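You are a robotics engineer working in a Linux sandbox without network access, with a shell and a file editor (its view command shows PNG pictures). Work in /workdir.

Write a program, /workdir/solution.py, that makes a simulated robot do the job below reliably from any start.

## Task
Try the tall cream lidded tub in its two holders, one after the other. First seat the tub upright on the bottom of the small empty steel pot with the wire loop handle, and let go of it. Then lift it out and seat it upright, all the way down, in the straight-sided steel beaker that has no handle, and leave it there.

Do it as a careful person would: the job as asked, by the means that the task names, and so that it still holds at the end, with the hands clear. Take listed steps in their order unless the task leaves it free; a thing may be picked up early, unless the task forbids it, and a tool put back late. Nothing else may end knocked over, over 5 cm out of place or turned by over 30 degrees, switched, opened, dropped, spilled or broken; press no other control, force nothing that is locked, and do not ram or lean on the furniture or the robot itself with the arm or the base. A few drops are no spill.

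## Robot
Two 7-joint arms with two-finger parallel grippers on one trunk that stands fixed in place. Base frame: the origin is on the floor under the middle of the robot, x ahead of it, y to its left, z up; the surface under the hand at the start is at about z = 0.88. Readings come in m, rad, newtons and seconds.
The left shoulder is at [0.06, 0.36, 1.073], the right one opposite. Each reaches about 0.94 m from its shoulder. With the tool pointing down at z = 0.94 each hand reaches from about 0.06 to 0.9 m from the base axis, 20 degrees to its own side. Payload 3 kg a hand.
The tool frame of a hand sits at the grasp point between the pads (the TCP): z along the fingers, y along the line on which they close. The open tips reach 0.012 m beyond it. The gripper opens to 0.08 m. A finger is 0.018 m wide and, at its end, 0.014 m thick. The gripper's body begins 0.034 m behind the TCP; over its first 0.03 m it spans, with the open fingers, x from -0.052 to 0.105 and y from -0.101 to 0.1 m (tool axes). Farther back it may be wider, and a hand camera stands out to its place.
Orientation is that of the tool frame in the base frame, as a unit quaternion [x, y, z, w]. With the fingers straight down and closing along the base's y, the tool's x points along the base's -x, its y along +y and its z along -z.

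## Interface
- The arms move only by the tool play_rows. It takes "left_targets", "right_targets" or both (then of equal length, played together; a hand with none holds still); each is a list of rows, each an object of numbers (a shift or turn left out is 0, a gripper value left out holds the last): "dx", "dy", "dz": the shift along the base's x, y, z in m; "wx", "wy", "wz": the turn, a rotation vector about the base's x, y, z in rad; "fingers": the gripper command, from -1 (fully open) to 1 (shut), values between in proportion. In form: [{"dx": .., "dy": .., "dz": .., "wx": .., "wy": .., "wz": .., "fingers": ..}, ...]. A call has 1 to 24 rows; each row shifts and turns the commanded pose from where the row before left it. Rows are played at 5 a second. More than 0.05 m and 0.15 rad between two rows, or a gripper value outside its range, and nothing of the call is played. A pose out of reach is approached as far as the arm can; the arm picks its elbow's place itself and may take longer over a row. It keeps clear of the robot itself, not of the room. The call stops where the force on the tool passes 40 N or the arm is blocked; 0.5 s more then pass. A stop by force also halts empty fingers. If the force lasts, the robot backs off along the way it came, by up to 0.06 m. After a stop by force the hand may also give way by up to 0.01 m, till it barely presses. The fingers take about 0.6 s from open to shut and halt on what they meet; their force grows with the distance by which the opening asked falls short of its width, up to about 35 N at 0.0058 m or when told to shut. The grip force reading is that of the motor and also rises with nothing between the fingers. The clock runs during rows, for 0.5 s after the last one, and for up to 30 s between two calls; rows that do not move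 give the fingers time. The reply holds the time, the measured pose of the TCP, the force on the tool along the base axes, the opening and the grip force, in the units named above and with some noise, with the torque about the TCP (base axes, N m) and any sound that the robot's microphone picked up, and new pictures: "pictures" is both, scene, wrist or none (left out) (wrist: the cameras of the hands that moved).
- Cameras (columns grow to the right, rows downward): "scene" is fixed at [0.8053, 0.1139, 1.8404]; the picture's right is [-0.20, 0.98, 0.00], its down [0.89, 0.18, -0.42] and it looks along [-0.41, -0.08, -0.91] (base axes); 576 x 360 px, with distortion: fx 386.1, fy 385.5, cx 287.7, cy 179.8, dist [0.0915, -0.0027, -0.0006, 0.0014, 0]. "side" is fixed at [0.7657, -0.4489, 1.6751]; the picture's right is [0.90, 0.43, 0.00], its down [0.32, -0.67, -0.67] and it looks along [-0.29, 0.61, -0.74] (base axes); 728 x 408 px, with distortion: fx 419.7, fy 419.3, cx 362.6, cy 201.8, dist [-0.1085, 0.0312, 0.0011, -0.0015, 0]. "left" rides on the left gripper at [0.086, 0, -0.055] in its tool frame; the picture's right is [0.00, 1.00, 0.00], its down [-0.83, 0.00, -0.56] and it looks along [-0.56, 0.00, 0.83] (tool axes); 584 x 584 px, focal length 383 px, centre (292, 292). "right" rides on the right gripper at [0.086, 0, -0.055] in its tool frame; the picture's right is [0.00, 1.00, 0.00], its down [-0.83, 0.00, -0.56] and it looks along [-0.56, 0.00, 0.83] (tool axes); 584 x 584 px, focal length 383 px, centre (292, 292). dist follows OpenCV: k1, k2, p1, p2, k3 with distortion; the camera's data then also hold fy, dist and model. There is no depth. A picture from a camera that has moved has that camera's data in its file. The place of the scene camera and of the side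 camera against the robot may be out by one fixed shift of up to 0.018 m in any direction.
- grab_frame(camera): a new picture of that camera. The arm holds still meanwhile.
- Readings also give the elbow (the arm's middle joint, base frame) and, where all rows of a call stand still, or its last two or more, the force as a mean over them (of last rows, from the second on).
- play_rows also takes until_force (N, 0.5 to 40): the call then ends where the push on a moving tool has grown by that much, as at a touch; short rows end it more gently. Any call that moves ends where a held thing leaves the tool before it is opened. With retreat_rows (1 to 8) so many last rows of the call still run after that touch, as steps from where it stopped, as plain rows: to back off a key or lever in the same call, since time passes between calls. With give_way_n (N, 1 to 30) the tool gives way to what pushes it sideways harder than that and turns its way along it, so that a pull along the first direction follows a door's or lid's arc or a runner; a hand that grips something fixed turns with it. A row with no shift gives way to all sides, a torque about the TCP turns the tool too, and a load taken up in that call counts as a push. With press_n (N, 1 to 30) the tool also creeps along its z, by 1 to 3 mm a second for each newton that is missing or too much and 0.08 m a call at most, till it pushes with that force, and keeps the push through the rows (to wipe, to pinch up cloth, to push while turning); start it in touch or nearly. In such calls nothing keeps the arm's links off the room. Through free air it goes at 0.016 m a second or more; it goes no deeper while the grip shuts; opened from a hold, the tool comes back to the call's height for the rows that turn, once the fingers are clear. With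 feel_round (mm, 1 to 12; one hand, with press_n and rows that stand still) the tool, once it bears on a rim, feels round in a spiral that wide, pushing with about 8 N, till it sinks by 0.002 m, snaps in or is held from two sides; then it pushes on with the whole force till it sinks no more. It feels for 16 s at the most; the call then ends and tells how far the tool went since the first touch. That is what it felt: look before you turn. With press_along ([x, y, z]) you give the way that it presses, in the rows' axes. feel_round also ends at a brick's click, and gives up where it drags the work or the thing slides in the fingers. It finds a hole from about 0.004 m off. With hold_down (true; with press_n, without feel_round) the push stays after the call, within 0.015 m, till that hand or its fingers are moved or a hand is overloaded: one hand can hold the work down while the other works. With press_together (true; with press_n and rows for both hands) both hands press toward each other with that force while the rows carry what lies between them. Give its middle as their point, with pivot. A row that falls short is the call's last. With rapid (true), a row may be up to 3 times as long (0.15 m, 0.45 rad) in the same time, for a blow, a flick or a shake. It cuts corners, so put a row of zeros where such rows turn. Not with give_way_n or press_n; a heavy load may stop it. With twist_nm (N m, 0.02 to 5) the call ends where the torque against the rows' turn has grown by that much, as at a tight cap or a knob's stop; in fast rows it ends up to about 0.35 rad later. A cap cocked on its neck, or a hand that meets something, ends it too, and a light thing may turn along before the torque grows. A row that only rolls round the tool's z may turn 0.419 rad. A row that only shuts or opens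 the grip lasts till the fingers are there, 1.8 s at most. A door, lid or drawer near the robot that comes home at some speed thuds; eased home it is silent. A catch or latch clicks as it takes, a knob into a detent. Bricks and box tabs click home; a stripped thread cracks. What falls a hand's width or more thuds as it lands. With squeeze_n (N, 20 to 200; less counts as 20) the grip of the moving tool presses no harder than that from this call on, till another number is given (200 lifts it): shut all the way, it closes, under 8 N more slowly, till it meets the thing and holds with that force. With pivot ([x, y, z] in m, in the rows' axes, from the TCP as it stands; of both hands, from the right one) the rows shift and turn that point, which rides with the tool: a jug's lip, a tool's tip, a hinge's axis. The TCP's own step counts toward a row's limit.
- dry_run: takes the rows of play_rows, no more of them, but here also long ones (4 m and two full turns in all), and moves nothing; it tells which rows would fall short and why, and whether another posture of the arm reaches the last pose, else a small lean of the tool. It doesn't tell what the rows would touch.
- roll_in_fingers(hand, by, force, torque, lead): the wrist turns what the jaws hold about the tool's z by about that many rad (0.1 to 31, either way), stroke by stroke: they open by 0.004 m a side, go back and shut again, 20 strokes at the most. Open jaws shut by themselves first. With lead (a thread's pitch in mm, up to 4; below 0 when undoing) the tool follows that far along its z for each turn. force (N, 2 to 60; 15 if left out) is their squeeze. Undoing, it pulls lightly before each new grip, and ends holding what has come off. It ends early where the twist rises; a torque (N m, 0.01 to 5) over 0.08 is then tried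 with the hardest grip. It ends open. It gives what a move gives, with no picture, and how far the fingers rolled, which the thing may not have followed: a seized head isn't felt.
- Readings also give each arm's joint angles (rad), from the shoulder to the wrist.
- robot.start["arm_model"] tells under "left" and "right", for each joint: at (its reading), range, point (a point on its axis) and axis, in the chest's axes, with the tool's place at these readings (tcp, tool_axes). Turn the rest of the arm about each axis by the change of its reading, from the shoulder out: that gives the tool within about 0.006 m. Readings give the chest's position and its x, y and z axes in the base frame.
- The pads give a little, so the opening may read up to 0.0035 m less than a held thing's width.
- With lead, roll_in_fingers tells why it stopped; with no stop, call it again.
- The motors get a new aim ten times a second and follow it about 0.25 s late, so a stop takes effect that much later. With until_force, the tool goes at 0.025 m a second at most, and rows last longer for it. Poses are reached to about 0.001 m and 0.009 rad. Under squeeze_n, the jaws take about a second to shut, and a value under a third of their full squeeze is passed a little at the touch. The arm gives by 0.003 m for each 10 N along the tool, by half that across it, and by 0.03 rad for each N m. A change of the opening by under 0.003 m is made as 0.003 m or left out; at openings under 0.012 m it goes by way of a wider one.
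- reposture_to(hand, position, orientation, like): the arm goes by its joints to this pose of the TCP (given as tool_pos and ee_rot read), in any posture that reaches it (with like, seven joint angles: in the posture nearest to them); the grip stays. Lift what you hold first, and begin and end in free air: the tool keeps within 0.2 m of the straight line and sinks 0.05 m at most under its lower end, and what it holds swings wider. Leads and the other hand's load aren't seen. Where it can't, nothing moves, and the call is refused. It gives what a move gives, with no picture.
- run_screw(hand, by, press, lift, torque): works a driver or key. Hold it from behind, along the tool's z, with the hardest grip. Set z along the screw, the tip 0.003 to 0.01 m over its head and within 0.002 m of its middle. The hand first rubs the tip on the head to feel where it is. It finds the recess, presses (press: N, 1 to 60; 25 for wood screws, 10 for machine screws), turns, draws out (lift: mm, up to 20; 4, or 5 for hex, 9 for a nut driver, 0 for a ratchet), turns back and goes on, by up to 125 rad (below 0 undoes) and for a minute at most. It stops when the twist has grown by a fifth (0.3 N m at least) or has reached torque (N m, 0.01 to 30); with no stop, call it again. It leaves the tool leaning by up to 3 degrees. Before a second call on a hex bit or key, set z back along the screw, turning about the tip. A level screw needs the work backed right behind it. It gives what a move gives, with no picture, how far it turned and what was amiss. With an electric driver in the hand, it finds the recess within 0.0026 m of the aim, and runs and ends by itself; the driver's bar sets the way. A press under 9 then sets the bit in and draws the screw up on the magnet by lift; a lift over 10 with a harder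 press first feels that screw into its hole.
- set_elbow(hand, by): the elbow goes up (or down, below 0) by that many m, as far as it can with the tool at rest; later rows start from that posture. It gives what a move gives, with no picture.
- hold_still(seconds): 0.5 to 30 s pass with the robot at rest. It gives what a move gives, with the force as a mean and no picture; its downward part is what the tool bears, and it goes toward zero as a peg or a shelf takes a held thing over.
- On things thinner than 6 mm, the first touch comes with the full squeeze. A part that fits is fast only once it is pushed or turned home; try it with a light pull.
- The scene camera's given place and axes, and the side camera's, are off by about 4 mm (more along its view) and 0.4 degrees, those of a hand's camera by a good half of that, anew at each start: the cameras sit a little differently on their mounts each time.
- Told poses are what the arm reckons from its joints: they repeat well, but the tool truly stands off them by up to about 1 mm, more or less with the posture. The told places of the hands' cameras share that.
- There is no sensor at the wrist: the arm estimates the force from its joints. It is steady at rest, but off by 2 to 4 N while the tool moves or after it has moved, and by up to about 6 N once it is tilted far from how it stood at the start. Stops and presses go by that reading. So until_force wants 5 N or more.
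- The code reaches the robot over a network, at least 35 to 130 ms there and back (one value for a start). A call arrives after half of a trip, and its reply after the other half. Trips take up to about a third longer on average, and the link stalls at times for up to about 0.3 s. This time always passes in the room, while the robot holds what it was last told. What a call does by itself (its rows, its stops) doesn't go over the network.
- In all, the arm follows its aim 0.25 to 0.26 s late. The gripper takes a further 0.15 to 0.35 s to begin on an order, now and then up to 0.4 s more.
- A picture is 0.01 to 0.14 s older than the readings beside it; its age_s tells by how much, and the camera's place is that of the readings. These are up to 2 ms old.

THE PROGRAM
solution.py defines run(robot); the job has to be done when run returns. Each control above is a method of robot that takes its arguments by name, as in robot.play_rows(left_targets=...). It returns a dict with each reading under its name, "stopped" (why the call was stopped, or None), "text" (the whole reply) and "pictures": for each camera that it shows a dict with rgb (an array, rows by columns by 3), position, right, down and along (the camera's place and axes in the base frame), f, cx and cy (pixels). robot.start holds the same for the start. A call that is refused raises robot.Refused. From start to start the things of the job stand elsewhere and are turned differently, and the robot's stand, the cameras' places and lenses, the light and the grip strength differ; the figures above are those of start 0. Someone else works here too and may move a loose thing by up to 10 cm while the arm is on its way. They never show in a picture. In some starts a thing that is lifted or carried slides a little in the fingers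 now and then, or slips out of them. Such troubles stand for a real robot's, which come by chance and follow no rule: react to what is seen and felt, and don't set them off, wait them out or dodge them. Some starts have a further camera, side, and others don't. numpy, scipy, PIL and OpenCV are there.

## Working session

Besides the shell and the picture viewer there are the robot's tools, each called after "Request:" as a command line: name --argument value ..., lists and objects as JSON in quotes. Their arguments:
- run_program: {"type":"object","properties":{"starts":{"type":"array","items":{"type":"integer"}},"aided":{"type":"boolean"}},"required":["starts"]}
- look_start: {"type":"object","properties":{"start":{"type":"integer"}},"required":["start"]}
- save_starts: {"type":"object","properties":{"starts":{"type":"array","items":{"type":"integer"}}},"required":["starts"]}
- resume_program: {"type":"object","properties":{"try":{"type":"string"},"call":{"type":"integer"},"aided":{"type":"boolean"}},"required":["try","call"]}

Start 0 reads:
time_s: 0.0
left_tool_pos: [0.5288, 0.2937, 1.2743]
left_ee_rot: [-0.001, 1.0, 0.0, 0.0]
left_wrist_force: [0.0, 0.0, 0.0]
left_ft_torque: [0.0, 0.0, 0.0]
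left_width: 0.08
left_gripper_force: 0.1
left_joint angles: [0.087, -0.251, 0.045, 1.824, 0.01, 1.569, 0.131]
left_elbow: [0.0611, 0.3559, 1.4001]
right_tool_pos: [0.5077, -0.2251, 1.2077]
right_ee_rot: [-0.001, 1.0, 0.001, 0.001]
right_wrist_force: [0.0, 0.0, 0.0]
right_ft_torque: [0.0, 0.0, 0.0]
right_width: 0.08
right_gripper_force: 0.0
right_joint angles: [0.115, -0.3, 0.152, 2.04, 0.047, 1.396, 0.253]
right_elbow: [0.0431, -0.3488, 1.3988]
chest position: [0.0, 0.0, 1.073]
chest axes: [[1.0, 0.0004, 0.0], [-0.0004, 1.0, 0.0], [0.0, 0.0, 1.0]]
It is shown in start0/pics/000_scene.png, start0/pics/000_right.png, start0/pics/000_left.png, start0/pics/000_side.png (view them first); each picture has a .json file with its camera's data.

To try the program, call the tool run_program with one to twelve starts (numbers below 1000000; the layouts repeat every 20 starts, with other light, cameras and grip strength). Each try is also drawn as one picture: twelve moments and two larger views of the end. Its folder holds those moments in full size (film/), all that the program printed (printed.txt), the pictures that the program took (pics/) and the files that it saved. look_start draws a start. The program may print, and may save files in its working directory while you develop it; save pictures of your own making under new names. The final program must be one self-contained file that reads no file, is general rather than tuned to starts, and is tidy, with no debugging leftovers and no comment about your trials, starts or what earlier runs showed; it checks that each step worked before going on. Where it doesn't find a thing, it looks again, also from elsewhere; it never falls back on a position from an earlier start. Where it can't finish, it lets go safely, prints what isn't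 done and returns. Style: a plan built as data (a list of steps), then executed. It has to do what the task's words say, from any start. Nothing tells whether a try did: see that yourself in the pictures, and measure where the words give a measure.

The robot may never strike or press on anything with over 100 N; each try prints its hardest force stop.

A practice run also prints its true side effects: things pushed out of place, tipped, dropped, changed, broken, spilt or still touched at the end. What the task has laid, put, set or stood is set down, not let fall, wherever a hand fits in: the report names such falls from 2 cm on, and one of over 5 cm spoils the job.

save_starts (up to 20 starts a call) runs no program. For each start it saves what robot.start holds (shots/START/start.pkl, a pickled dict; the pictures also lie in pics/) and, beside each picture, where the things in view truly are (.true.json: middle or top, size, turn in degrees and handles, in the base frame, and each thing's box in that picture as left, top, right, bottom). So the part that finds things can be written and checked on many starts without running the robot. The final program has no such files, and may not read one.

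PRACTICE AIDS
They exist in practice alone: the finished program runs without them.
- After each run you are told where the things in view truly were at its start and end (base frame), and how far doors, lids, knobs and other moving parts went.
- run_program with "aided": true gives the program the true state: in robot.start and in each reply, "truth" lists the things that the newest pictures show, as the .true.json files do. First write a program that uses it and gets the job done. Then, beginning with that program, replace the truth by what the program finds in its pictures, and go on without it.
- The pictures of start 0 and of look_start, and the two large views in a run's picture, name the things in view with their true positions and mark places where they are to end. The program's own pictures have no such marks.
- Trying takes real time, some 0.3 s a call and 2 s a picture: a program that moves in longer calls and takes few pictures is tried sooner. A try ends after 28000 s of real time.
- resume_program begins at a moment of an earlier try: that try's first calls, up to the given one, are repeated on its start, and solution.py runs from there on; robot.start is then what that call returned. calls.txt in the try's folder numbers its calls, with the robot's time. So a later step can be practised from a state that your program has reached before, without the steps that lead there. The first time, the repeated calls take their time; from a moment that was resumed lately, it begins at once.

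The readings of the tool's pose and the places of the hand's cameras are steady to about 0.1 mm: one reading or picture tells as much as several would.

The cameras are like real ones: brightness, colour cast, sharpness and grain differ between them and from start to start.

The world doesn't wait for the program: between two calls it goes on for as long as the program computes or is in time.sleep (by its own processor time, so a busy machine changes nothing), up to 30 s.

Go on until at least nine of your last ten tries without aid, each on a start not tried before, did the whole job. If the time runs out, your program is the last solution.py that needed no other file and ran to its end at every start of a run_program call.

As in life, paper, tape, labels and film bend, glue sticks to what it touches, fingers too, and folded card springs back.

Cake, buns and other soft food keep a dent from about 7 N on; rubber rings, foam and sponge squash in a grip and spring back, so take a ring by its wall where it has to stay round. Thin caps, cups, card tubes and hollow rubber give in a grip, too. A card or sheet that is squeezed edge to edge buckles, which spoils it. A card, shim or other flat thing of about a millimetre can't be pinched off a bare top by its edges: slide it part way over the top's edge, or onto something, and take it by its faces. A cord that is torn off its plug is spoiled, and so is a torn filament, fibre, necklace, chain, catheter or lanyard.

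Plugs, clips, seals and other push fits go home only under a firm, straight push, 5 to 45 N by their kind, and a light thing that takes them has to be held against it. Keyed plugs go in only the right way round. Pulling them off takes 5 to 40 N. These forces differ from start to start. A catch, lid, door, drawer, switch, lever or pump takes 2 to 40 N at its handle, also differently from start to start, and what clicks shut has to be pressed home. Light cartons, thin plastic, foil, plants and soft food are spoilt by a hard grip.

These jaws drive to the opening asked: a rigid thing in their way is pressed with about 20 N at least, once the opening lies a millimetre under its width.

```bash
cd /workdir; ls -laR . | head -50; cat start0/pics/*.json; nproc; free -g; python3 -c "import cv2, scipy, numpy; print(cv2.__version__, scipy.__version__, numpy.__version__)"; pip list 2>/dev/null
```

```text
.:
total 16
drwxr-xr-x  4 agent agent 4096 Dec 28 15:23 .
drwxr-xr-x 22 root  root  4096 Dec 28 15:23 ..
drwxr-xr-x  2 agent agent 4096 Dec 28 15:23 pics
drwxr-xr-x  3 agent agent 4096 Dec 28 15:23 start0

./pics:
total 8
drwxr-xr-x 2 agent agent 4096 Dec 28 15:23 .
drwxr-xr-x 4 agent agent 4096 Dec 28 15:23 ..

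./start0:
total 12
drwxr-xr-x 3 agent agent 4096 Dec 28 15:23 .
drwxr-xr-x 4 agent agent 4096 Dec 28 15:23 ..
drwxr-xr-x 2 agent agent 4096 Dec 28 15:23 pics

./start0/pics:
total 1608
drwxr-xr-x 2 agent agent   4096 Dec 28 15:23 .
drwxr-xr-x 3 agent agent   4096 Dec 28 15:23 ..
-rw-r--r-- 1 agent agent    195 Jan  1  1970 000_left.json
-rw-r--r-- 1 agent agent 387487 Jan  1  1970 000_left.png
-rw-r--r-- 1 agent agent    195 Jan  1  1970 000_right.json
-rw-r--r-- 1 agent agent 483668 Jan  1  1970 000_right.png
-rw-r--r-- 1 agent agent    277 Jan  1  1970 000_scene.json
-rw-r--r-- 1 agent agent 325754 Jan  1  1970 000_scene.png
-rw-r--r-- 1 agent agent    276 Jan  1  1970 000_side.json
-rw-r--r-- 1 agent agent 415647 Jan  1  1970 000_side.png
{"position": [0.4435, 0.2937, 1.3294], "right": [-0.0011, 1.0, -0.0013], "down": [0.8264, 0.0016, 0.563], "along": [0.563, -0.0004, -0.8264], "f": 383.4, "cx": 292.0, "cy": 292.0, "age_s": 0.104}{"position": [0.4213, -0.2248, 1.2612], "right": [-0.0014, 1.0, -0.0002], "down": [0.825, 0.0012, 0.5651], "along": [0.5651, 0.0005, -0.825], "f": 383.4, "cx": 292.0, "cy": 292.0, "age_s": 0.103}{"position": [0.8053, 0.1139, 1.8404], "right": [-0.2002, 0.9798, 0.0], "down": [0.8899, 0.1818, -0.4184], "along": [-0.4099, -0.0837, -0.9083], "f": 386.1, "cx": 287.7, "cy": 179.8, "fy": 385.5, "dist": [0.0915, -0.0027, -0.0006, 0.0014, 0], "model": "radial", "age_s": 0.097}{"position": [0.7657, -0.4489, 1.6751], "right": [0.9016, 0.4326, 0.0], "down": [0.3197, -0.6663, -0.6737], "along": [-0.2914, 0.6073, -0.739], "f": 419.7, "cx": 362.6, "cy": 201.8, "fy": 419.3, "dist": [-0.1085, 0.0312, 0.0011, -0.0015, 0], "model": "radial", "age_s": 0.107}2
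               total        used        free      shared  buff/cache   available
Mem:               3           0           3           0           0           3
Swap:              0           0           0
4.12.0 1.16.1 2.3.5
```

View /workdir/start0/pics/000_scene.png

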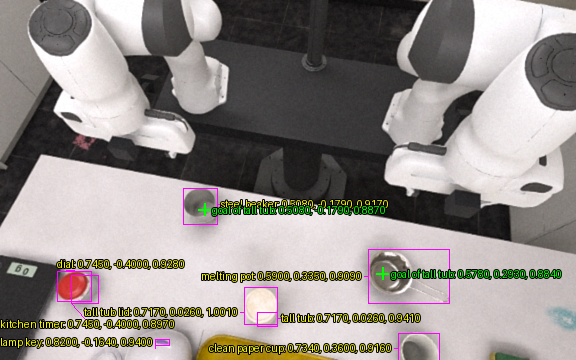

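View /workdir/start0/pics/000_side.png

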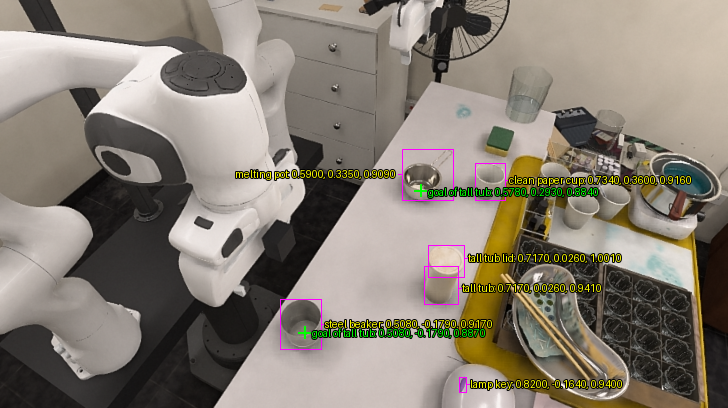

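View /workdir/start0/pics/000_left.png

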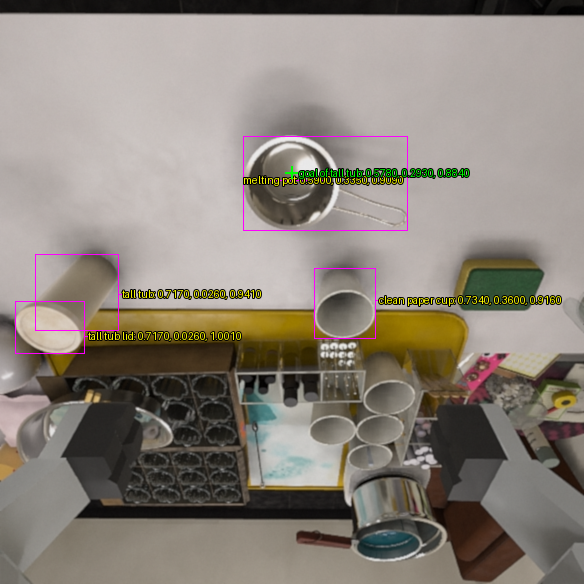

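View /workdir/start0/pics/000_right.png

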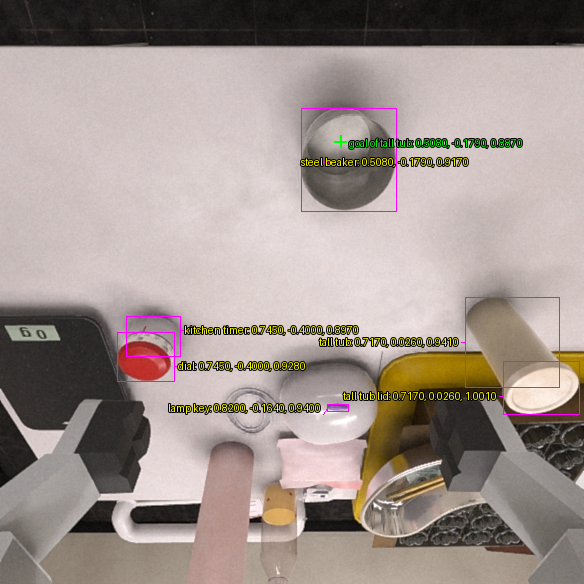

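Request:
save_starts --starts '[0,1,2,3,4,5,6,7,8,9,10,11,12,13,14,15,16,17,18,19]'

```text
shots/0: start.pkl, pics/000_scene.true.json, pics/000_right.true.json, pics/000_left.true.json, pics/000_side.true.json
shots/1: start.pkl, pics/000_scene.true.json, pics/000_right.true.json, pics/000_left.true.json, pics/000_side.true.json
shots/2: start.pkl, pics/000_scene.true.json, pics/000_right.true.json, pics/000_left.true.json, pics/000_side.true.json
shots/3: start.pkl, pics/000_scene.true.json, pics/000_right.true.json, pics/000_left.true.json, pics/000_side.true.json
shots/4: start.pkl, pics/000_scene.true.json, pics/000_right.true.json, pics/000_left.true.json, pics/000_side.true.json
shots/5: start.pkl, pics/000_scene.true.json, pics/000_right.true.json, pics/000_left.true.json, pics/000_side.true.json
shots/6: start.pkl, pics/000_scene.true.json, pics/000_right.true.json, pics/000_left.true.json, pics/000_side.true.json
shots/7: start.pkl, pics/000_scene.true.json, pics/000_right.true.json, pics/000_left.true.json, pics/000_side.true.json
shots/8: start.pkl, pics/000_scene.true.json, pics/000_right.true.json, pics/000_left.true.json, pics/000_side.true.json
shots/9: start.pkl, pics/000_scene.true.json, pics/000_right.true.json, pics/000_left.true.json, pics/000_side.true.json
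shots/10: start.pkl, pics/000_scene.true.json, pics/000_right.true.json, pics/000_left.true.json, pics/000_side.true.json
shots/11: start.pkl, pics/000_scene.true.json, pics/000_right.true.json, pics/000_left.true.json, pics/000_side.true.json
shots/12: start.pkl, pics/000_scene.true.json, pics/000_right.true.json, pics/000_left.true.json, pics/000_side.true.json
shots/13: start.pkl, pics/000_scene.true.json, pics/000_right.true.json, pics/000_left.true.json, pics/000_side.true.json
shots/14: start.pkl, pics/000_scene.true.json, pics/000_right.true.json, pics/000_left.true.json, pics/000_side.true.json
shots/15: start.pkl, pics/000_scene.true.json, pics/000_right.true.json, pics/000_left.true.json, pics/000_side.true.json
shots/16: start.pkl, pics/000_scene.true.json, pics/000_right.true.json, pics/000_left.true.json, pics/000_side.true.json
shots/17: start.pkl, pics/000_scene.true.json, pics/000_right.true.json, pics/000_left.true.json, pics/000_side.true.json
shots/18: start.pkl, pics/000_scene.true.json, pics/000_right.true.json, pics/000_left.true.json, pics/000_side.true.json
shots/19: start.pkl, pics/000_scene.true.json, pics/000_right.true.json, pics/000_left.true.json, pics/000_side.true.json
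```

```bash
cd /workdir; ls shots/0 shots/0/pics; cat shots/0/pics/000_scene.true.json; echo; cat shots/0/pics/000_left.true.json; echo; python3 -c "
import pickle
d=pickle.load(open('shots/0/start.pkl','rb'))
for k,v in d.items():
    if k=='pictures':
        for c,p in v.items(): print(c,{a:(b if a!='rgb' else b.shape) for a,b in p.items()})
    else: print(k,':',v)
"
```

```text
shots/0:
pics
start.pkl

shots/0/pics:
000_left.json
000_left.png
000_left.true.json
000_right.json
000_right.png
000_right.true.json
000_scene.json
000_scene.png
000_scene.true.json
000_side.json
000_side.png
000_side.true.json
{"time_s": 0.0, "things": [{"name": "tall tub", "centre": [0.717, 0.026, 0.941], "size": [0.062, 0.062, 0.122], "yaw": -145.0, "tilt": 0, "foot_top_z": [0.88, 1.002], "box": [257, 312, 277, 326]}, {"name": "melting pot", "top": [0.578, 0.293, 0.884], "size": [0.05, 0.05], "yaw": 74.0}, {"name": "steel beaker", "top": [0.508, -0.179, 0.884], "size": [0.043, 0.043], "yaw": 101.0}, {"name": "steel beaker", "centre": [0.508, -0.179, 0.917], "size": [0.076, 0.074, 0.074], "yaw": 101.0, "tilt": 0, "foot_top_z": [0.88, 0.954], "box": [183, 188, 217, 224]}, {"name": "melting pot", "centre": [0.59, 0.335, 0.909], "size": [0.18, 0.09, 0.057], "yaw": 74.0, "tilt": 0, "foot_top_z": [0.88, 0.937], "handles": [[0.606, 0.389, 0.934]], "box": [368, 249, 449, 303]}, {"name": "tall tub lid", "centre": [0.717, 0.026, 1.001], "size": [0.07, 0.07, 0.01], "yaw": -145.0, "tilt": 0, "foot_top_z": [0.996, 1.006], "box": [244, 287, 277, 324]}, {"name": "dial", "centre": [0.745, -0.4, 0.928], "moves": "turns", "axis": [0.0, 0.0, -1.0], "pivot": [0.745, -0.4, 0.919], "now": 0.0, "shut_open": [0.0, 355.0], "box": [57, 271, 91, 301]}, {"name": "lamp key", "centre": [0.82, -0.164, 0.94], "moves":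 "slides", "axis": [0.42, 0.0, -0.91], "now": -0.0, "shut_open": [0.0, 0.002], "box": [155, 339, 169, 345]}, {"name": "clean paper cup", "centre": [0.734, 0.36, 0.916], "size": [0.072, 0.07, 0.071], "yaw": -158.0, "tilt": 0, "foot_top_z": [0.88, 0.951], "box": [398, 333, 439, 363]}, {"name": "kitchen timer", "centre": [0.745, -0.4, 0.897], "size": [0.062, 0.062, 0.034], "yaw": -90.0, "tilt": 0, "foot_top_z": [0.88, 0.914], "box": [71, 275, 98, 303]}]}
{"time_s": 0.0, "things": [{"name": "tall tub", "centre": [0.717, 0.026, 0.941], "size": [0.062, 0.062, 0.122], "yaw": -145.0, "tilt": 0, "foot_top_z": [0.88, 1.002], "box": [35, 254, 118, 330]}, {"name": "melting pot", "top": [0.578, 0.293, 0.884], "size": [0.05, 0.05], "yaw": 74.0}, {"name": "steel beaker", "top": [0.508, -0.179, 0.884], "size": [0.043, 0.043], "yaw": 101.0}, {"name": "steel beaker", "centre": [0.508, -0.179, 0.917], "size": [0.076, 0.074, 0.074], "yaw": 101.0, "tilt": 0, "foot_top_z": [0.88, 0.954]}, {"name": "melting pot", "centre": [0.59, 0.335, 0.909], "size": [0.18, 0.09, 0.057], "yaw": 74.0, "tilt": 0, "foot_top_z": [0.88, 0.937], "handles": [[0.606, 0.389, 0.934]], "box": [243, 136, 407, 230]}, {"name": "tall tub lid", "centre": [0.717, 0.026, 1.001], "size": [0.07, 0.07, 0.01], "yaw": -145.0, "tilt": 0, "foot_top_z": [0.996, 1.006], "box": [15, 301, 84, 353]}, {"name": "dial", "centre": [0.745, -0.4, 0.928], "moves": "turns", "axis": [0.0, 0.0, -1.0], "pivot": [0.745, -0.4, 0.919], "now": 0.0, "shut_open": [0.0, 355.0]}, {"name": "lamp key", "centre": [0.82, -0.164, 0.94], "moves": "slides", "axis": [0.42, 0.0, -0.91], "now": -0.0, "shut_open": [0.0, 0.002]}, {"name": "clean paper cup", "centre": [0.734, 0.36, 0.916], "size": [0.072, 0.07, 0.071], "yaw": -158.0, "tilt": 0, "foot_top_z": [0.88, 0.951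], "box": [314, 268, 375, 338]}, {"name": "kitchen timer", "centre": [0.745, -0.4, 0.897], "size": [0.062, 0.062, 0.034], "yaw": -90.0, "tilt": 0, "foot_top_z": [0.88, 0.914]}]}
stopped : None
text : time_s: 0.0
left_tool_pos: [0.5288, 0.2937, 1.2743]
left_ee_rot: [-0.001, 1.0, 0.0, 0.0]
left_wrist_force: [0.0, 0.0, 0.0]
left_ft_torque: [0.0, 0.0, 0.0]
left_width: 0.08
left_gripper_force: 0.1
left_joint angles: [0.087, -0.251, 0.045, 1.824, 0.01, 1.569, 0.131]
left_elbow: [0.0611, 0.3559, 1.4001]
right_tool_pos: [0.5077, -0.2251, 1.2077]
right_ee_rot: [-0.001, 1.0, 0.001, 0.001]
right_wrist_force: [0.0, 0.0, 0.0]
right_ft_torque: [0.0, 0.0, 0.0]
right_width: 0.08
right_gripper_force: 0.0
right_joint angles: [0.115, -0.3, 0.152, 2.04, 0.047, 1.396, 0.253]
right_elbow: [0.0431, -0.3488, 1.3988]
chest position: [0.0, 0.0, 1.073]
chest axes: [[1.0, 0.0004, 0.0], [-0.0004, 1.0, 0.0], [0.0, 0.0, 1.0]]
time_s : 0.0
left_tool_pos : [0.5288, 0.2937, 1.2743]
left_ee_rot : [-0.001, 1.0, 0.0, 0.0]
left_wrist_force : [0.0, 0.0, 0.0]
left_ft_torque : [0.0, 0.0, 0.0]
left_width : 0.08
left_gripper_force : 0.1
left_joint angles : [0.087, -0.251, 0.045, 1.824, 0.01, 1.569, 0.131]
left_elbow : [0.0611, 0.3559, 1.4001]
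right_tool_pos : [0.5077, -0.2251, 1.2077]
right_ee_rot : [-0.001, 1.0, 0.001, 0.001]
right_wrist_force : [0.0, 0.0, 0.0]
right_ft_torque : [0.0, 0.0, 0.0]
right_width : 0.08
right_gripper_force : 0.0
right_joint angles : [0.115, -0.3, 0.152, 2.04, 0.047, 1.396, 0.253]
right_elbow : [0.0431, -0.3488, 1.3988]
chest position : [0.0, 0.0, 1.073]
chest axes : [[1.0, 0.0004, 0.0], [-0.0004, 1.0, 0.0], [0.0, 0.0, 1.0]]
scene {'position': array([0.8053, 0.1139, 1.8404]), 'right': array([-0.2002,  0.9798,  0.    ]), 'down': array([ 0.8899,  0.1818, -0.4184]), 'along': array([-0.4099, -0.0837, -0.9083]), 'f': 386.1, 'cx': 287.7, 'cy': 179.8, 'fy': 385.5, 'dist': array([ 0.0915, -0.0027, -0.0006,  0.0014,  0.    ]), 'model': 'radial', 'age_s': 0.097, 'rgb': (360, 576, 3)}
right {'position': array([ 0.4213, -0.2248,  1.2612]), 'right': array([-1.4e-03,  1.0e+00, -2.0e-04]), 'down': array([0.825 , 0.0012, 0.5651]), 'along': array([ 5.651e-01,  5.000e-04, -8.250e-01]), 'f': 383.4, 'cx': 292.0, 'cy': 292.0, 'age_s': 0.103, 'rgb': (584, 584, 3)}
left {'position': array([0.4435, 0.2937, 1.3294]), 'right': array([-0.0011,  1.    , -0.0013]), 'down': array([0.8264, 0.0016, 0.563 ]), 'along': array([ 5.630e-01, -4.000e-04, -8.264e-01]), 'f': 383.4, 'cx': 292.0, 'cy': 292.0, 'age_s': 0.104, 'rgb': (584, 584, 3)}
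side {'position': array([ 0.7657, -0.4489,  1.6751]), 'right': array([0.9016, 0.4326, 0.    ]), 'down': array([ 0.3197, -0.6663, -0.6737]), 'along': array([-0.2914,  0.6073, -0.739 ]), 'f': 419.7, 'cx': 362.6, 'cy': 201.8, 'fy': 419.3, 'dist': array([-0.1085,  0.0312,  0.0011, -0.0015,  0.    ]), 'model': 'radial', 'age_s': 0.107, 'rgb': (408, 728, 3)}
arm_model : {'left': {'at': [0.08674, -0.25115, 0.0459, 1.82352, 0.01117, 1.56923, 0.1316], 'range': [[-2.86234, 2.86234], [-1.72788, 1.72788], [-2.86234, 2.86234], [0.10472, 3.03687], [-2.86234, 2.86234], [-0.57596, 3.12414], [-3.64774, 2.07694]], 'point': [[0.06, 0.36, 0.0], [0.06, 0.36, 0.0], [-0.0183, 0.3668, 0.3061], [0.0609, 0.3561, 0.3266], [0.4417, 0.305, 0.4084], [0.4417, 0.305, 0.4084], [0.5289, 0.2935, 0.3013]], 'axis': [[0.0, 0.0, -1.0], [0.0866, 0.9962, 0.0], [0.2476, -0.0215, -0.9686], [0.1308, 0.9914, 0.0114], [-0.9914, 0.1307, 0.0018], [0.1307, 0.9914, 0.0002], [0.0002, -0.0002, 1.0]], 'slides': [False, False, False, False, False, False, False], 'tcp': [0.5289, 0.2935, 0.2013], 'tool_axes': [[-1.0, -0.0005, 0.0002], [-0.0005, 1.0, 0.0002], [-0.0002, 0.0002, -1.0]]}, 'right': {'at': [0.11537, -0.30072, 0.15237, 2.04046, 0.04625, 1.39679, 0.25237], 'range': [[-2.86234, 2.86234], [-1.72788, 1.72788], [-2.86234, 2.86234], [0.10472, 3.03687], [-2.86234, 2.86234], [-0.57596, 3.12414], [-3.64774, 2.07694]], 'point': [[0.06, -0.36, 0.0], [0.06, -0.36, 0.0], [-0.033, -0.3708, 0.3018], [0.0429, -0.3494, 0.326], [0.4219, -0.2474, 0.3414], [0.4219, -0.2474, 0.3414], [0.5073, -0.2253, 0.2346]], 'axis': [[0.0, 0.0, 1.0], [-0.1151, 0.9933, 0.0], [-0.2943, -0.0341, 0.9551], [-0.2577, 0.9652, -0.0449], [0.9538, 0.2467, -0.1712], [-0.2503, 0.9682, 0.0007], [0.0017, 0.0012, -1.0]], 'slides': [False, False, False, False, False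, False, False], 'tcp': [0.5075, -0.2252, 0.1346], 'tool_axes': [[-1.0, -0.0006, -0.0017], [-0.0006, 1.0, 0.0011], [0.0017, 0.0012, -1.0]]}}
```

```bash
cd /workdir; cat > summ.py <<'E'
import pickle,json,glob,sys
import numpy as np
for s in range(20):
    d=pickle.load(open(f'shots/{s}/start.pkl','rb'))
    th={}
    for f in glob.glob(f'shots/{s}/pics/*.true.json'):
        for t in json.load(open(f))['things']:
            k=(t['name'],'top' in t)
            th.setdefault(k,t)
            if 'box' in t: th[k].setdefault('in',[]).append(f.split('_')[-1].split('.')[0])
    print('==',s,list(d['pictures']),d['left_tool_pos'],d['right_tool_pos'],d['chest position'],d['chest axes'][0], d['pictures']['scene']['position'], d['pictures']['scene']['rgb'].shape,d['pictures']['left']['rgb'].shape,d['pictures']['left']['f'])
    for k,t in th.items():
        if 'moves' in t: continue
        print('   ',k[0],t.get('centre',t.get('top')),t['size'],t['yaw'],t.get('foot_top_z'),t.get('in'))
E
python3 summ.py
```

```text
== 0 ['scene', 'right', 'left', 'side'] [0.5288, 0.2937, 1.2743] [0.5077, -0.2251, 1.2077] [0.0, 0.0, 1.073] [1.0, 0.0004, 0.0] [0.8053 0.1139 1.8404] (360, 576, 3) (584, 584, 3) 383.4
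    tall tub [0.717, 0.026, 0.941] [0.062, 0.062, 0.122] -145.0 [0.88, 1.002] ['side', 'scene', 'right', 'left']
    melting pot [0.578, 0.293, 0.884] [0.05, 0.05] 74.0 None None
    steel beaker [0.508, -0.179, 0.884] [0.043, 0.043] 101.0 None None
    steel beaker [0.508, -0.179, 0.917] [0.076, 0.074, 0.074] 101.0 [0.88, 0.954] ['side', 'scene', 'right']
    melting pot [0.59, 0.335, 0.909] [0.18, 0.09, 0.057] 74.0 [0.88, 0.937] ['side', 'scene', 'left']
    tall tub lid [0.717, 0.026, 1.001] [0.07, 0.07, 0.01] -145.0 [0.996, 1.006] ['side', 'scene', 'right', 'left']
    clean paper cup [0.734, 0.36, 0.916] [0.072, 0.07, 0.071] -158.0 [0.88, 0.951] ['side', 'scene', 'left']
    kitchen timer [0.745, -0.4, 0.897] [0.062, 0.062, 0.034] -90.0 [0.88, 0.914] ['scene', 'right']
== 1 ['scene', 'right', 'left', 'side'] [0.5868, 0.1355, 1.1796] [0.5207, -0.3565, 1.2564] [0.0002, -0.0001, 1.073] [1.0, 0.0, 0.0] [ 0.5337 -0.1793  1.9071] (360, 576, 3) (584, 584, 3) 383.4
    tall tub [0.693, -0.313, 0.941] [0.062, 0.062, 0.122] 29.0 [0.88, 1.002] ['side', 'scene', 'right']
    melting pot [0.513, 0.198, 0.884] [0.05, 0.05] 150.0 None None
    steel beaker [0.458, -0.092, 0.884] [0.043, 0.043] -168.0 None None
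    melting pot [0.475, 0.22, 0.909] [0.18, 0.09, 0.057] 150.0 [0.88, 0.937] ['side', 'scene', 'left']
    tall tub lid [0.693, -0.313, 1.001] [0.07, 0.07, 0.01] 29.0 [0.996, 1.006] ['side', 'scene', 'right']
    dye bottle cap [0.809, 0.229, 0.932] [0.016, 0.016, 0.017] 125.0 [0.923, 0.94] ['side', 'side', 'side', 'scene', 'scene', 'scene', 'left', 'left', 'left']
    fragrance bottle cap [0.824, 0.293, 0.964] [0.021, 0.021, 0.017] 100.0 [0.955, 0.972] ['side', 'side', 'scene', 'scene', 'left', 'left']
    used wick tab [0.853, 0.056, 0.958] [0.012, 0.012, 0.004] 90.0 [0.956, 0.96] ['side', 'side', 'left']
    clean paper cup [0.684, 0.36, 0.916] [0.072, 0.07, 0.071] -158.0 [0.88, 0.951] ['side', 'scene', 'left']
    flower glass [0.827, 0.173, 0.913] [0.052, 0.049, 0.06] 101.0 [0.883, 0.943] ['side', 'side', 'scene', 'scene', 'left', 'left']
    dye bottle [0.809, 0.229, 0.91] [0.02, 0.02, 0.054] 125.0 [0.883, 0.937] ['left']
== 2 ['scene', 'right', 'left', 'side'] [0.5143, 0.1774, 1.2242] [0.4829, -0.235, 1.2403] [0.0, 0.0, 1.0731] [1.0, 0.0004, 0.0] [0.2166 0.0242 1.7805] (360, 576, 3) (584, 584, 3) 383.4
    tall tub [0.483, -0.154, 0.941] [0.062, 0.062, 0.122] 106.0 [0.88, 1.002] ['side', 'scene', 'right']
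    melting pot [0.555, 0.121, 0.884] [0.05, 0.05] 68.0 None None
    steel beaker [0.488, -0.02, 0.884] [0.043, 0.043] 79.0 None None
    tall tub lid [0.483, -0.154, 1.001] [0.07, 0.07, 0.01] 106.0 [0.996, 1.006] ['side', 'scene', 'right']
    melting pot [0.571, 0.162, 0.909] [0.18, 0.09, 0.057] 68.0 [0.88, 0.937] ['side', 'scene', 'right', 'left']
    steel beaker [0.488, -0.02, 0.917] [0.076, 0.074, 0.074] 79.0 [0.88, 0.954] ['side', 'scene', 'right', 'left']
    clean paper cup [0.684, 0.36, 0.916] [0.072, 0.07, 0.071] -158.0 [0.88, 0.951] ['side', 'left']
    dye bottle cap [0.809, 0.229, 0.932] [0.016, 0.016, 0.017] 125.0 [0.923, 0.94] ['scene', 'scene', 'left', 'left', 'left']
    fragrance bottle cap [0.824, 0.294, 0.964] [0.021, 0.021, 0.017] 100.0 [0.955, 0.972] ['left', 'left']
    kitchen timer [0.695, -0.4, 0.897] [0.062, 0.062, 0.034] -90.0 [0.88, 0.914] ['side', 'right']
    dye bottle [0.809, 0.229, 0.91] [0.02, 0.02, 0.054] 125.0 [0.883, 0.937] ['left']
== 3 ['scene', 'right', 'left', 'side'] [0.6327, 0.2328, 1.2415] [0.4787, -0.2434, 1.2147] [-0.0, 0.0001, 1.073] [1.0, 0.0004, 0.0] [0.4106 0.0063 1.874 ] (360, 576, 3) (584, 584, 3) 383.4
    tall tub [0.677, -0.255, 0.941] [0.062, 0.062, 0.122] -136.0 [0.88, 1.002] ['side', 'scene', 'right']
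    melting pot [0.635, 0.177, 0.884] [0.05, 0.05] 156.0 None None
    steel beaker [0.503, -0.056, 0.884] [0.043, 0.043] 139.0 None None
    tall tub lid [0.677, -0.255, 1.001] [0.07, 0.07, 0.01] -136.0 [0.996, 1.006] ['side', 'scene', 'right']
    melting pot [0.595, 0.195, 0.909] [0.18, 0.09, 0.057] 156.0 [0.88, 0.937] ['side', 'scene', 'left']
    steel beaker [0.503, -0.056, 0.917] [0.076, 0.074, 0.074] 139.0 [0.88, 0.954] ['side', 'scene', 'right']
    fragrance bottle cap [0.874, 0.344, 0.964] [0.021, 0.021, 0.017] 100.0 [0.955, 0.972] ['side', 'side', 'scene', 'left', 'left']
    dye bottle cap [0.859, 0.279, 0.932] [0.016, 0.016, 0.017] 125.0 [0.923, 0.94] ['side', 'side', 'side', 'side', 'scene', 'scene', 'scene', 'scene', 'left', 'left', 'left', 'left']
    clean paper cup [0.734, 0.41, 0.916] [0.072, 0.07, 0.071] -158.0 [0.88, 0.951] ['side', 'left']
    dye bottle [0.859, 0.279, 0.91] [0.02, 0.02, 0.054] 125.0 [0.883, 0.937] ['side', 'left']
    flower glass [0.877, 0.223, 0.913] [0.052, 0.049, 0.06] 101.0 [0.883, 0.943] ['side', 'scene', 'left']
== 4 ['scene', 'right', 'left', 'side'] [0.6065, 0.1168, 1.2356] [0.5818, -0.3877, 1.2566] [0.0001, -0.0001, 1.073] [1.0, 0.0004, 0.0] [ 0.2196 -0.099   1.8419] (360, 576, 3) (584, 584, 3) 383.4
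    tall tub [0.538, -0.376, 0.941] [0.062, 0.062, 0.122] 166.0 [0.88, 1.002] ['side', 'scene']
    melting pot [0.561, 0.16, 0.884] [0.05, 0.05] -176.0 None None
    steel beaker [0.573, -0.14, 0.884] [0.043, 0.043] -115.0 None None
    tall tub lid [0.538, -0.376, 1.001] [0.07, 0.07, 0.01] 166.0 [0.996, 1.006] ['side', 'scene', 'right']
    melting pot [0.517, 0.157, 0.909] [0.18, 0.09, 0.057] -176.0 [0.88, 0.937] ['side', 'scene', 'left']
    fragrance bottle cap [0.824, 0.244, 0.964] [0.021, 0.021, 0.017] 100.0 [0.955, 0.972] ['left', 'left']
    dye bottle cap [0.809, 0.179, 0.932] [0.016, 0.016, 0.017] 125.0 [0.923, 0.94] ['left', 'left', 'left', 'left']
    kitchen timer [0.695, -0.45, 0.897] [0.062, 0.062, 0.034] -90.0 [0.88, 0.914] ['side', 'scene', 'right']
    clean paper cup [0.684, 0.31, 0.916] [0.072, 0.07, 0.071] -158.0 [0.88, 0.951] ['side', 'scene', 'left']
    used wick tab [0.853, 0.006, 0.958] [0.012, 0.012, 0.004] 90.0 [0.956, 0.96] ['scene', 'left']
    dye bottle [0.809, 0.179, 0.91] [0.02, 0.02, 0.054] 125.0 [0.883, 0.937] ['scene', 'left']
== 5 ['scene', 'right', 'left', 'side'] [0.556, 0.1714, 1.2458] [0.586, -0.2311, 1.2459] [0.0001, -0.0, 1.073] [1.0, 0.0004, 0.0] [ 0.1473 -0.0543  1.8103] (360, 576, 3) (584, 584, 3) 383.4
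    tall tub [0.556, -0.316, 0.941] [0.062, 0.062, 0.122] 26.0 [0.88, 1.002] ['side', 'scene', 'right']
    melting pot [0.514, 0.196, 0.884] [0.05, 0.05] -171.0 None None
    steel beaker [0.605, 0.06, 0.884] [0.043, 0.043] 137.0 None None
    tall tub lid [0.556, -0.316, 1.001] [0.07, 0.07, 0.01] 26.0 [0.996, 1.006] ['side', 'scene', 'right']
    melting pot [0.471, 0.189, 0.909] [0.18, 0.09, 0.057] -171.0 [0.88, 0.937] ['side', 'scene', 'left']
    steel beaker [0.605, 0.06, 0.917] [0.076, 0.074, 0.074] 137.0 [0.88, 0.954] ['side', 'scene', 'right', 'left']
    kitchen timer [0.695, -0.4, 0.897] [0.062, 0.062, 0.034] -90.0 [0.88, 0.914] ['side', 'right']
    clean paper cup [0.684, 0.36, 0.916] [0.072, 0.07, 0.071] -158.0 [0.88, 0.951] ['side', 'scene', 'left']
    dye bottle cap [0.809, 0.229, 0.932] [0.016, 0.016, 0.017] 125.0 [0.923, 0.94] ['left', 'left', 'left']
    fragrance bottle cap [0.824, 0.294, 0.964] [0.021, 0.021, 0.017] 100.0 [0.955, 0.972] ['side', 'left', 'left']
    dome lamp [0.809, -0.171, 0.913] [0.138, 0.127, 0.066] 102.0 [0.88, 0.946] ['side', 'scene', 'right', 'left']
== 6 ['scene', 'right', 'left', 'side'] [0.5005, 0.1949, 1.1929] [0.4915, -0.1848, 1.2432] [0.0001, -0.0, 1.073] [1.0, 0.0, 0.0] [ 0.6293 -0.0427  1.8591] (360, 576, 3) (584, 584, 3) 383.4
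    tall tub [0.662, -0.289, 0.941] [0.062, 0.062, 0.122] 94.0 [0.88, 1.002] ['side', 'scene', 'right']
    melting pot [0.553, 0.21, 0.884] [0.05, 0.05] 143.0 None None
    steel beaker [0.566, 0.002, 0.884] [0.043, 0.043] -123.0 None None
    melting pot [0.518, 0.237, 0.909] [0.18, 0.09, 0.057] 143.0 [0.88, 0.937] ['side', 'scene', 'left']
    tall tub lid [0.662, -0.289, 1.001] [0.07, 0.07, 0.01] 94.0 [0.996, 1.006] ['side', 'scene', 'right']
    steel beaker [0.566, 0.002, 0.917] [0.076, 0.074, 0.074] -123.0 [0.88, 0.954] ['side', 'scene', 'right', 'left']
    clean paper cup [0.734, 0.36, 0.916] [0.072, 0.07, 0.071] -158.0 [0.88, 0.951] ['side', 'scene', 'left']
    dye bottle cap [0.859, 0.229, 0.932] [0.016, 0.016, 0.017] 125.0 [0.923, 0.94] ['side', 'right', 'left']
    fragrance bottle cap [0.862, 0.322, 0.964] [0.021, 0.021, 0.017] 100.0 [0.955, 0.972] ['side', 'side', 'left', 'left']
== 7 ['scene', 'right', 'left', 'side'] [0.5357, 0.1229, 1.1887] [0.4548, -0.335, 1.171] [0.0002, -0.0001, 1.0729] [1.0, 0.0004, 0.0] [ 0.8116 -0.0951  1.8259] (360, 576, 3) (584, 584, 3) 383.4
    tall tub [0.538, -0.296, 0.941] [0.062, 0.062, 0.122] -113.0 [0.88, 1.002] ['side', 'scene', 'right']
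    melting pot [0.746, 0.118, 0.884] [0.05, 0.05] 111.0 None None
    steel beaker [0.658, -0.146, 0.884] [0.043, 0.043] 107.0 None None
    tall tub lid [0.538, -0.296, 1.001] [0.07, 0.07, 0.01] -113.0 [0.996, 1.006] ['side', 'scene', 'right']
    melting pot [0.73, 0.159, 0.909] [0.18, 0.09, 0.057] 111.0 [0.88, 0.937] ['side', 'scene', 'left']
    steel beaker [0.658, -0.146, 0.917] [0.076, 0.074, 0.074] 107.0 [0.88, 0.954] ['side', 'scene', 'right', 'left']
    kitchen timer [0.745, -0.4, 0.897] [0.062, 0.062, 0.034] -90.0 [0.88, 0.914] ['side', 'scene', 'right']
    clean paper cup [0.734, 0.36, 0.916] [0.072, 0.07, 0.071] -158.0 [0.88, 0.951] ['side', 'scene', 'left']
    dye bottle cap [0.859, 0.229, 0.932] [0.016, 0.016, 0.017] 125.0 [0.923, 0.94] ['scene', 'scene', 'left', 'left']
    used wick tab [0.89, 0.023, 0.958] [0.012, 0.012, 0.004] 90.0 [0.956, 0.96] ['side', 'side']
    cut wick end [0.896, 0.037, 0.956] [0.019, 0.002, 0.002] 130.0 [0.956, 0.957] ['side']
    fragrance bottle cap [0.874, 0.294, 0.964] [0.021, 0.021, 0.017] 100.0 [0.955, 0.972] ['scene', 'left']
== 8 ['scene', 'right', 'left', 'side'] [0.525, 0.1541, 1.226] [0.5683, -0.3393, 1.239] [-0.0001, 0.0, 1.0731] [1.0, 0.0, 0.0] [ 0.5395 -0.0207  1.8187] (360, 576, 3) (584, 584, 3) 383.4
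    tall tub [0.576, -0.242, 0.941] [0.062, 0.062, 0.122] 46.0 [0.88, 1.002] ['side', 'scene', 'right']
    melting pot [0.634, 0.08, 0.884] [0.05, 0.05] 36.0 None None
    steel beaker [0.56, -0.089, 0.884] [0.043, 0.043] -167.0 None None
    tall tub lid [0.576, -0.242, 1.001] [0.07, 0.07, 0.01] 46.0 [0.996, 1.006] ['side', 'scene', 'right']
    melting pot [0.67, 0.106, 0.909] [0.18, 0.09, 0.057] 36.0 [0.88, 0.937] ['side', 'scene', 'left']
    steel beaker [0.56, -0.089, 0.917] [0.076, 0.074, 0.074] -167.0 [0.88, 0.954] ['side', 'scene', 'right', 'left']
    kitchen timer [0.745, -0.45, 0.897] [0.062, 0.062, 0.034] -90.0 [0.88, 0.914] ['side', 'scene', 'right']
    clean paper cup [0.734, 0.31, 0.916] [0.072, 0.07, 0.071] -158.0 [0.88, 0.951] ['side', 'left']
    fragrance bottle cap [0.862, 0.272, 0.964] [0.021, 0.021, 0.017] 100.0 [0.955, 0.972] ['side', 'side', 'left', 'left']
    dye bottle cap [0.859, 0.179, 0.932] [0.016, 0.016, 0.017] 125.0 [0.923, 0.94] ['side', 'left']
== 9 ['scene', 'right', 'left', 'side'] [0.6296, 0.2881, 1.195] [0.6039, -0.3061, 1.2133] [-0.0002, -0.0001, 1.0729] [1.0, 0.0, 0.0] [ 0.2348 -0.1215  1.8632] (360, 576, 3) (584, 584, 3) 383.4
    tall tub [0.524, -0.225, 0.941] [0.062, 0.062, 0.122] 42.0 [0.88, 1.002] ['side', 'scene', 'right']
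    melting pot [0.516, 0.217, 0.884] [0.05, 0.05] -33.0 None None
    steel beaker [0.467, 0.02, 0.884] [0.043, 0.043] 154.0 None None
    tall tub lid [0.524, -0.225, 1.001] [0.07, 0.07, 0.01] 42.0 [0.996, 1.006] ['side', 'scene', 'right']
    clean paper cup [0.734, 0.36, 0.916] [0.072, 0.07, 0.071] -158.0 [0.88, 0.951] ['side', 'scene', 'left']
    melting pot [0.553, 0.193, 0.909] [0.18, 0.09, 0.057] -33.0 [0.88, 0.937] ['side', 'scene', 'left']
    fragrance bottle cap [0.862, 0.322, 0.964] [0.021, 0.021, 0.017] 100.0 [0.955, 0.972] ['side', 'left', 'left']
    dye bottle cap [0.864, 0.264, 0.932] [0.016, 0.016, 0.017] 56.0 [0.923, 0.94] ['side', 'side', 'scene', 'left', 'left']
    kitchen timer [0.745, -0.4, 0.897] [0.062, 0.062, 0.034] -90.0 [0.88, 0.914] ['side', 'right']
    fragrance bottle [0.862, 0.322, 0.926] [0.028, 0.028, 0.086] 100.0 [0.883, 0.969] ['side', 'side', 'left', 'left']
    candle wick [0.849, 0.346, 0.916] [0.013, 0.013, 0.066] 90.0 [0.883, 0.949] ['side', 'left', 'left']
== 10 ['scene', 'right', 'left', 'side'] [0.589, 0.1453, 1.2658] [0.4978, -0.3263, 1.2401] [-0.0, -0.0001, 1.0731] [1.0, 0.0, 0.0] [0.3737 0.0911 1.9164] (360, 576, 3) (584, 584, 3) 383.4
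    tall tub [0.658, -0.302, 0.941] [0.062, 0.062, 0.122] 52.0 [0.88, 1.002] ['side', 'scene', 'right']
    melting pot [0.426, 0.242, 0.884] [0.05, 0.05] -83.0 None None
    steel beaker [0.61, -0.148, 0.884] [0.043, 0.043] -25.0 None None
    tall tub lid [0.658, -0.302, 1.001] [0.07, 0.07, 0.01] 52.0 [0.996, 1.006] ['side', 'scene', 'right']
    steel beaker [0.61, -0.148, 0.917] [0.076, 0.074, 0.074] -25.0 [0.88, 0.954] ['side', 'scene', 'right', 'left']
    kitchen timer [0.695, -0.4, 0.897] [0.062, 0.062, 0.034] -90.0 [0.88, 0.914] ['side', 'scene', 'right']
    dye bottle cap [0.809, 0.229, 0.932] [0.016, 0.016, 0.017] 125.0 [0.923, 0.94] ['side', 'side', 'side', 'left', 'left', 'left']
    melting pot [0.431, 0.198, 0.909] [0.18, 0.09, 0.057] -83.0 [0.88, 0.937] ['side', 'scene']
    fragrance bottle cap [0.824, 0.293, 0.964] [0.021, 0.021, 0.017] 100.0 [0.955, 0.972] ['side', 'side', 'left', 'left']
    used wick tab [0.853, 0.056, 0.958] [0.012, 0.012, 0.004] 90.0 [0.956, 0.96] ['left', 'left']
    clean paper cup [0.684, 0.36, 0.916] [0.072, 0.07, 0.071] -158.0 [0.88, 0.951] ['side', 'left']
== 11 ['scene', 'right', 'left', 'side'] [0.4452, 0.2972, 1.2415] [0.5233, -0.0983, 1.1816] [0.0, 0.0001, 1.073] [1.0, 0.0, 0.0] [0.3169 0.1387 1.8189] (360, 576, 3) (584, 584, 3) 383.4
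    tall tub [0.39, -0.057, 0.941] [0.062, 0.062, 0.122] 15.0 [0.88, 1.002] ['side', 'scene', 'right']
    melting pot [0.377, 0.184, 0.884] [0.05, 0.05] 90.0 None None
    steel beaker [0.54, 0.197, 0.884] [0.043, 0.043] -149.0 None None
    tall tub lid [0.39, -0.057, 1.001] [0.07, 0.07, 0.01] 15.0 [0.996, 1.006] ['side', 'scene', 'right']
    steel beaker [0.54, 0.197, 0.917] [0.076, 0.074, 0.074] -149.0 [0.88, 0.954] ['side', 'scene', 'right', 'left']
    melting pot [0.377, 0.228, 0.909] [0.18, 0.09, 0.057] 90.0 [0.88, 0.937] ['side', 'scene', 'left']
    dome lamp [0.759, -0.171, 0.913] [0.138, 0.127, 0.066] 102.0 [0.88, 0.946] ['side', 'scene', 'right', 'left']
    used wick tab [0.79, 0.022, 0.958] [0.012, 0.012, 0.004] 90.0 [0.956, 0.96] ['side', 'side', 'right']
    cut wick end [0.801, 0.005, 0.957] [0.019, 0.002, 0.002] 131.0 [0.956, 0.957] ['side', 'side', 'side']
    chopstick [0.822, -0.017, 0.975] [0.235, 0.007, 0.006] 150.0 [0.947, 1.003] ['side', 'side', 'scene', 'scene', 'right', 'right', 'left', 'left']
    clean paper cup [0.634, 0.36, 0.916] [0.072, 0.07, 0.071] -158.0 [0.88, 0.951] ['scene', 'left']
== 12 ['scene', 'right', 'left', 'side'] [0.4769, 0.2941, 1.2487] [0.5569, -0.1729, 1.177] [0.0001, 0.0, 1.073] [1.0, 0.0, 0.0] [0.2874 0.0281 1.8615] (360, 576, 3) (584, 584, 3) 383.4
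    tall tub [0.448, -0.009, 0.941] [0.062, 0.062, 0.122] -105.0 [0.88, 1.002] ['side', 'scene', 'right', 'left']
    melting pot [0.44, 0.314, 0.884] [0.05, 0.05] 59.0 None None
    steel beaker [0.584, -0.089, 0.884] [0.043, 0.043] -138.0 None None
    tall tub lid [0.448, -0.009, 1.001] [0.07, 0.07, 0.01] -105.0 [0.996, 1.006] ['side', 'scene', 'right']
    steel beaker [0.584, -0.089, 0.917] [0.076, 0.074, 0.074] -138.0 [0.88, 0.954] ['side', 'scene', 'right']
    melting pot [0.462, 0.352, 0.909] [0.18, 0.09, 0.057] 59.0 [0.88, 0.937] ['side', 'scene', 'left']
    dome lamp [0.809, -0.171, 0.913] [0.138, 0.127, 0.066] 102.0 [0.88, 0.946] ['side', 'scene', 'right', 'left']
    kitchen timer [0.695, -0.4, 0.897] [0.062, 0.062, 0.034] -90.0 [0.88, 0.914] ['side', 'right']
    clean paper cup [0.684, 0.36, 0.916] [0.072, 0.07, 0.071] -158.0 [0.88, 0.951] ['side', 'scene', 'left']
    chopstick [0.872, -0.017, 0.975] [0.235, 0.007, 0.006] 150.0 [0.947, 1.003] ['side', 'side', 'scene', 'right', 'right']
    flower glass [0.835, -0.002, 0.913] [0.052, 0.049, 0.06] 126.0 [0.883, 0.943] ['scene', 'right', 'left']
    used wick tab [0.877, -0.007, 0.958] [0.012, 0.012, 0.004] 90.0 [0.956, 0.96] ['right']
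    cut wick end [0.891, -0.034, 0.957] [0.026, 0.002, 0.002] -95.0 [0.956, 0.958] ['right']
== 13 ['scene', 'right', 'left', 'side'] [0.4827, 0.1964, 1.2418] [0.5207, -0.2679, 1.1677] [0.0, 0.0001, 1.0731] [1.0, 0.0004, 0.0] [0.7615 0.0617 1.815 ] (360, 576, 3) (584, 584, 3) 383.4
    tall tub [0.618, -0.179, 0.941] [0.062, 0.062, 0.122] 53.0 [0.88, 1.002] ['side', 'scene', 'right', 'left']
    melting pot [0.678, 0.186, 0.884] [0.05, 0.05] -142.0 None None
    steel beaker [0.482, -0.08, 0.884] [0.043, 0.043] 144.0 None None
    tall tub lid [0.618, -0.179, 1.001] [0.07, 0.07, 0.01] 53.0 [0.996, 1.006] ['side', 'scene', 'right']
    steel beaker [0.482, -0.08, 0.917] [0.076, 0.074, 0.074] 144.0 [0.88, 0.954] ['side', 'scene', 'right', 'left']
    kitchen timer [0.695, -0.45, 0.897] [0.062, 0.062, 0.034] -90.0 [0.88, 0.914] ['side', 'scene', 'right']
    melting pot [0.643, 0.159, 0.909] [0.18, 0.09, 0.057] -142.0 [0.88, 0.937] ['side', 'scene', 'left']
    dome lamp [0.809, -0.221, 0.913] [0.138, 0.127, 0.066] 102.0 [0.88, 0.946] ['side', 'scene', 'right', 'left']
    clean paper cup [0.684, 0.31, 0.916] [0.072, 0.07, 0.071] -158.0 [0.88, 0.951] ['side', 'scene', 'left']
    fragrance bottle cap [0.812, 0.272, 0.964] [0.021, 0.021, 0.017] 100.0 [0.955, 0.972] ['side', 'side', 'left', 'left']Traceback (most recent call last):
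  File "/workdir/summ.py", line 14, in <module>
    print('   ',k[0],t.get('centre',t.get('top')),t['size'],t['yaw'],t.get('foot_top_z'),t.get('in'))
                                                  ~^^^^^^^^
KeyError: 'size'
```

```bash
cd /workdir; mkdir -p dbg; cat > mont.py <<'E'
import pickle,cv2,numpy as np
for g in range(5):
    rows=[]
    for s in range(g*4,g*4+4):
        d=pickle.load(open(f'shots/{s}/start.pkl','rb'))
        ims=[]
        for c in ['scene','right','left']:
            im=d['pictures'][c]['rgb']
            h=400
            im=cv2.resize(im,(640 if c=='scene' else 400,h),interpolation=cv2.INTER_AREA)
            ims.append(im)
        r=np.hstack(ims).copy()
        cv2.putText(r,str(s),(5,25),0,1,(255,255,0),2)
        rows.append(r)
    cv2.imwrite(f'dbg/m{g}.png',np.vstack(rows)[:,:,::-1])
E
python3 mont.py
```

```text
(no output)
```

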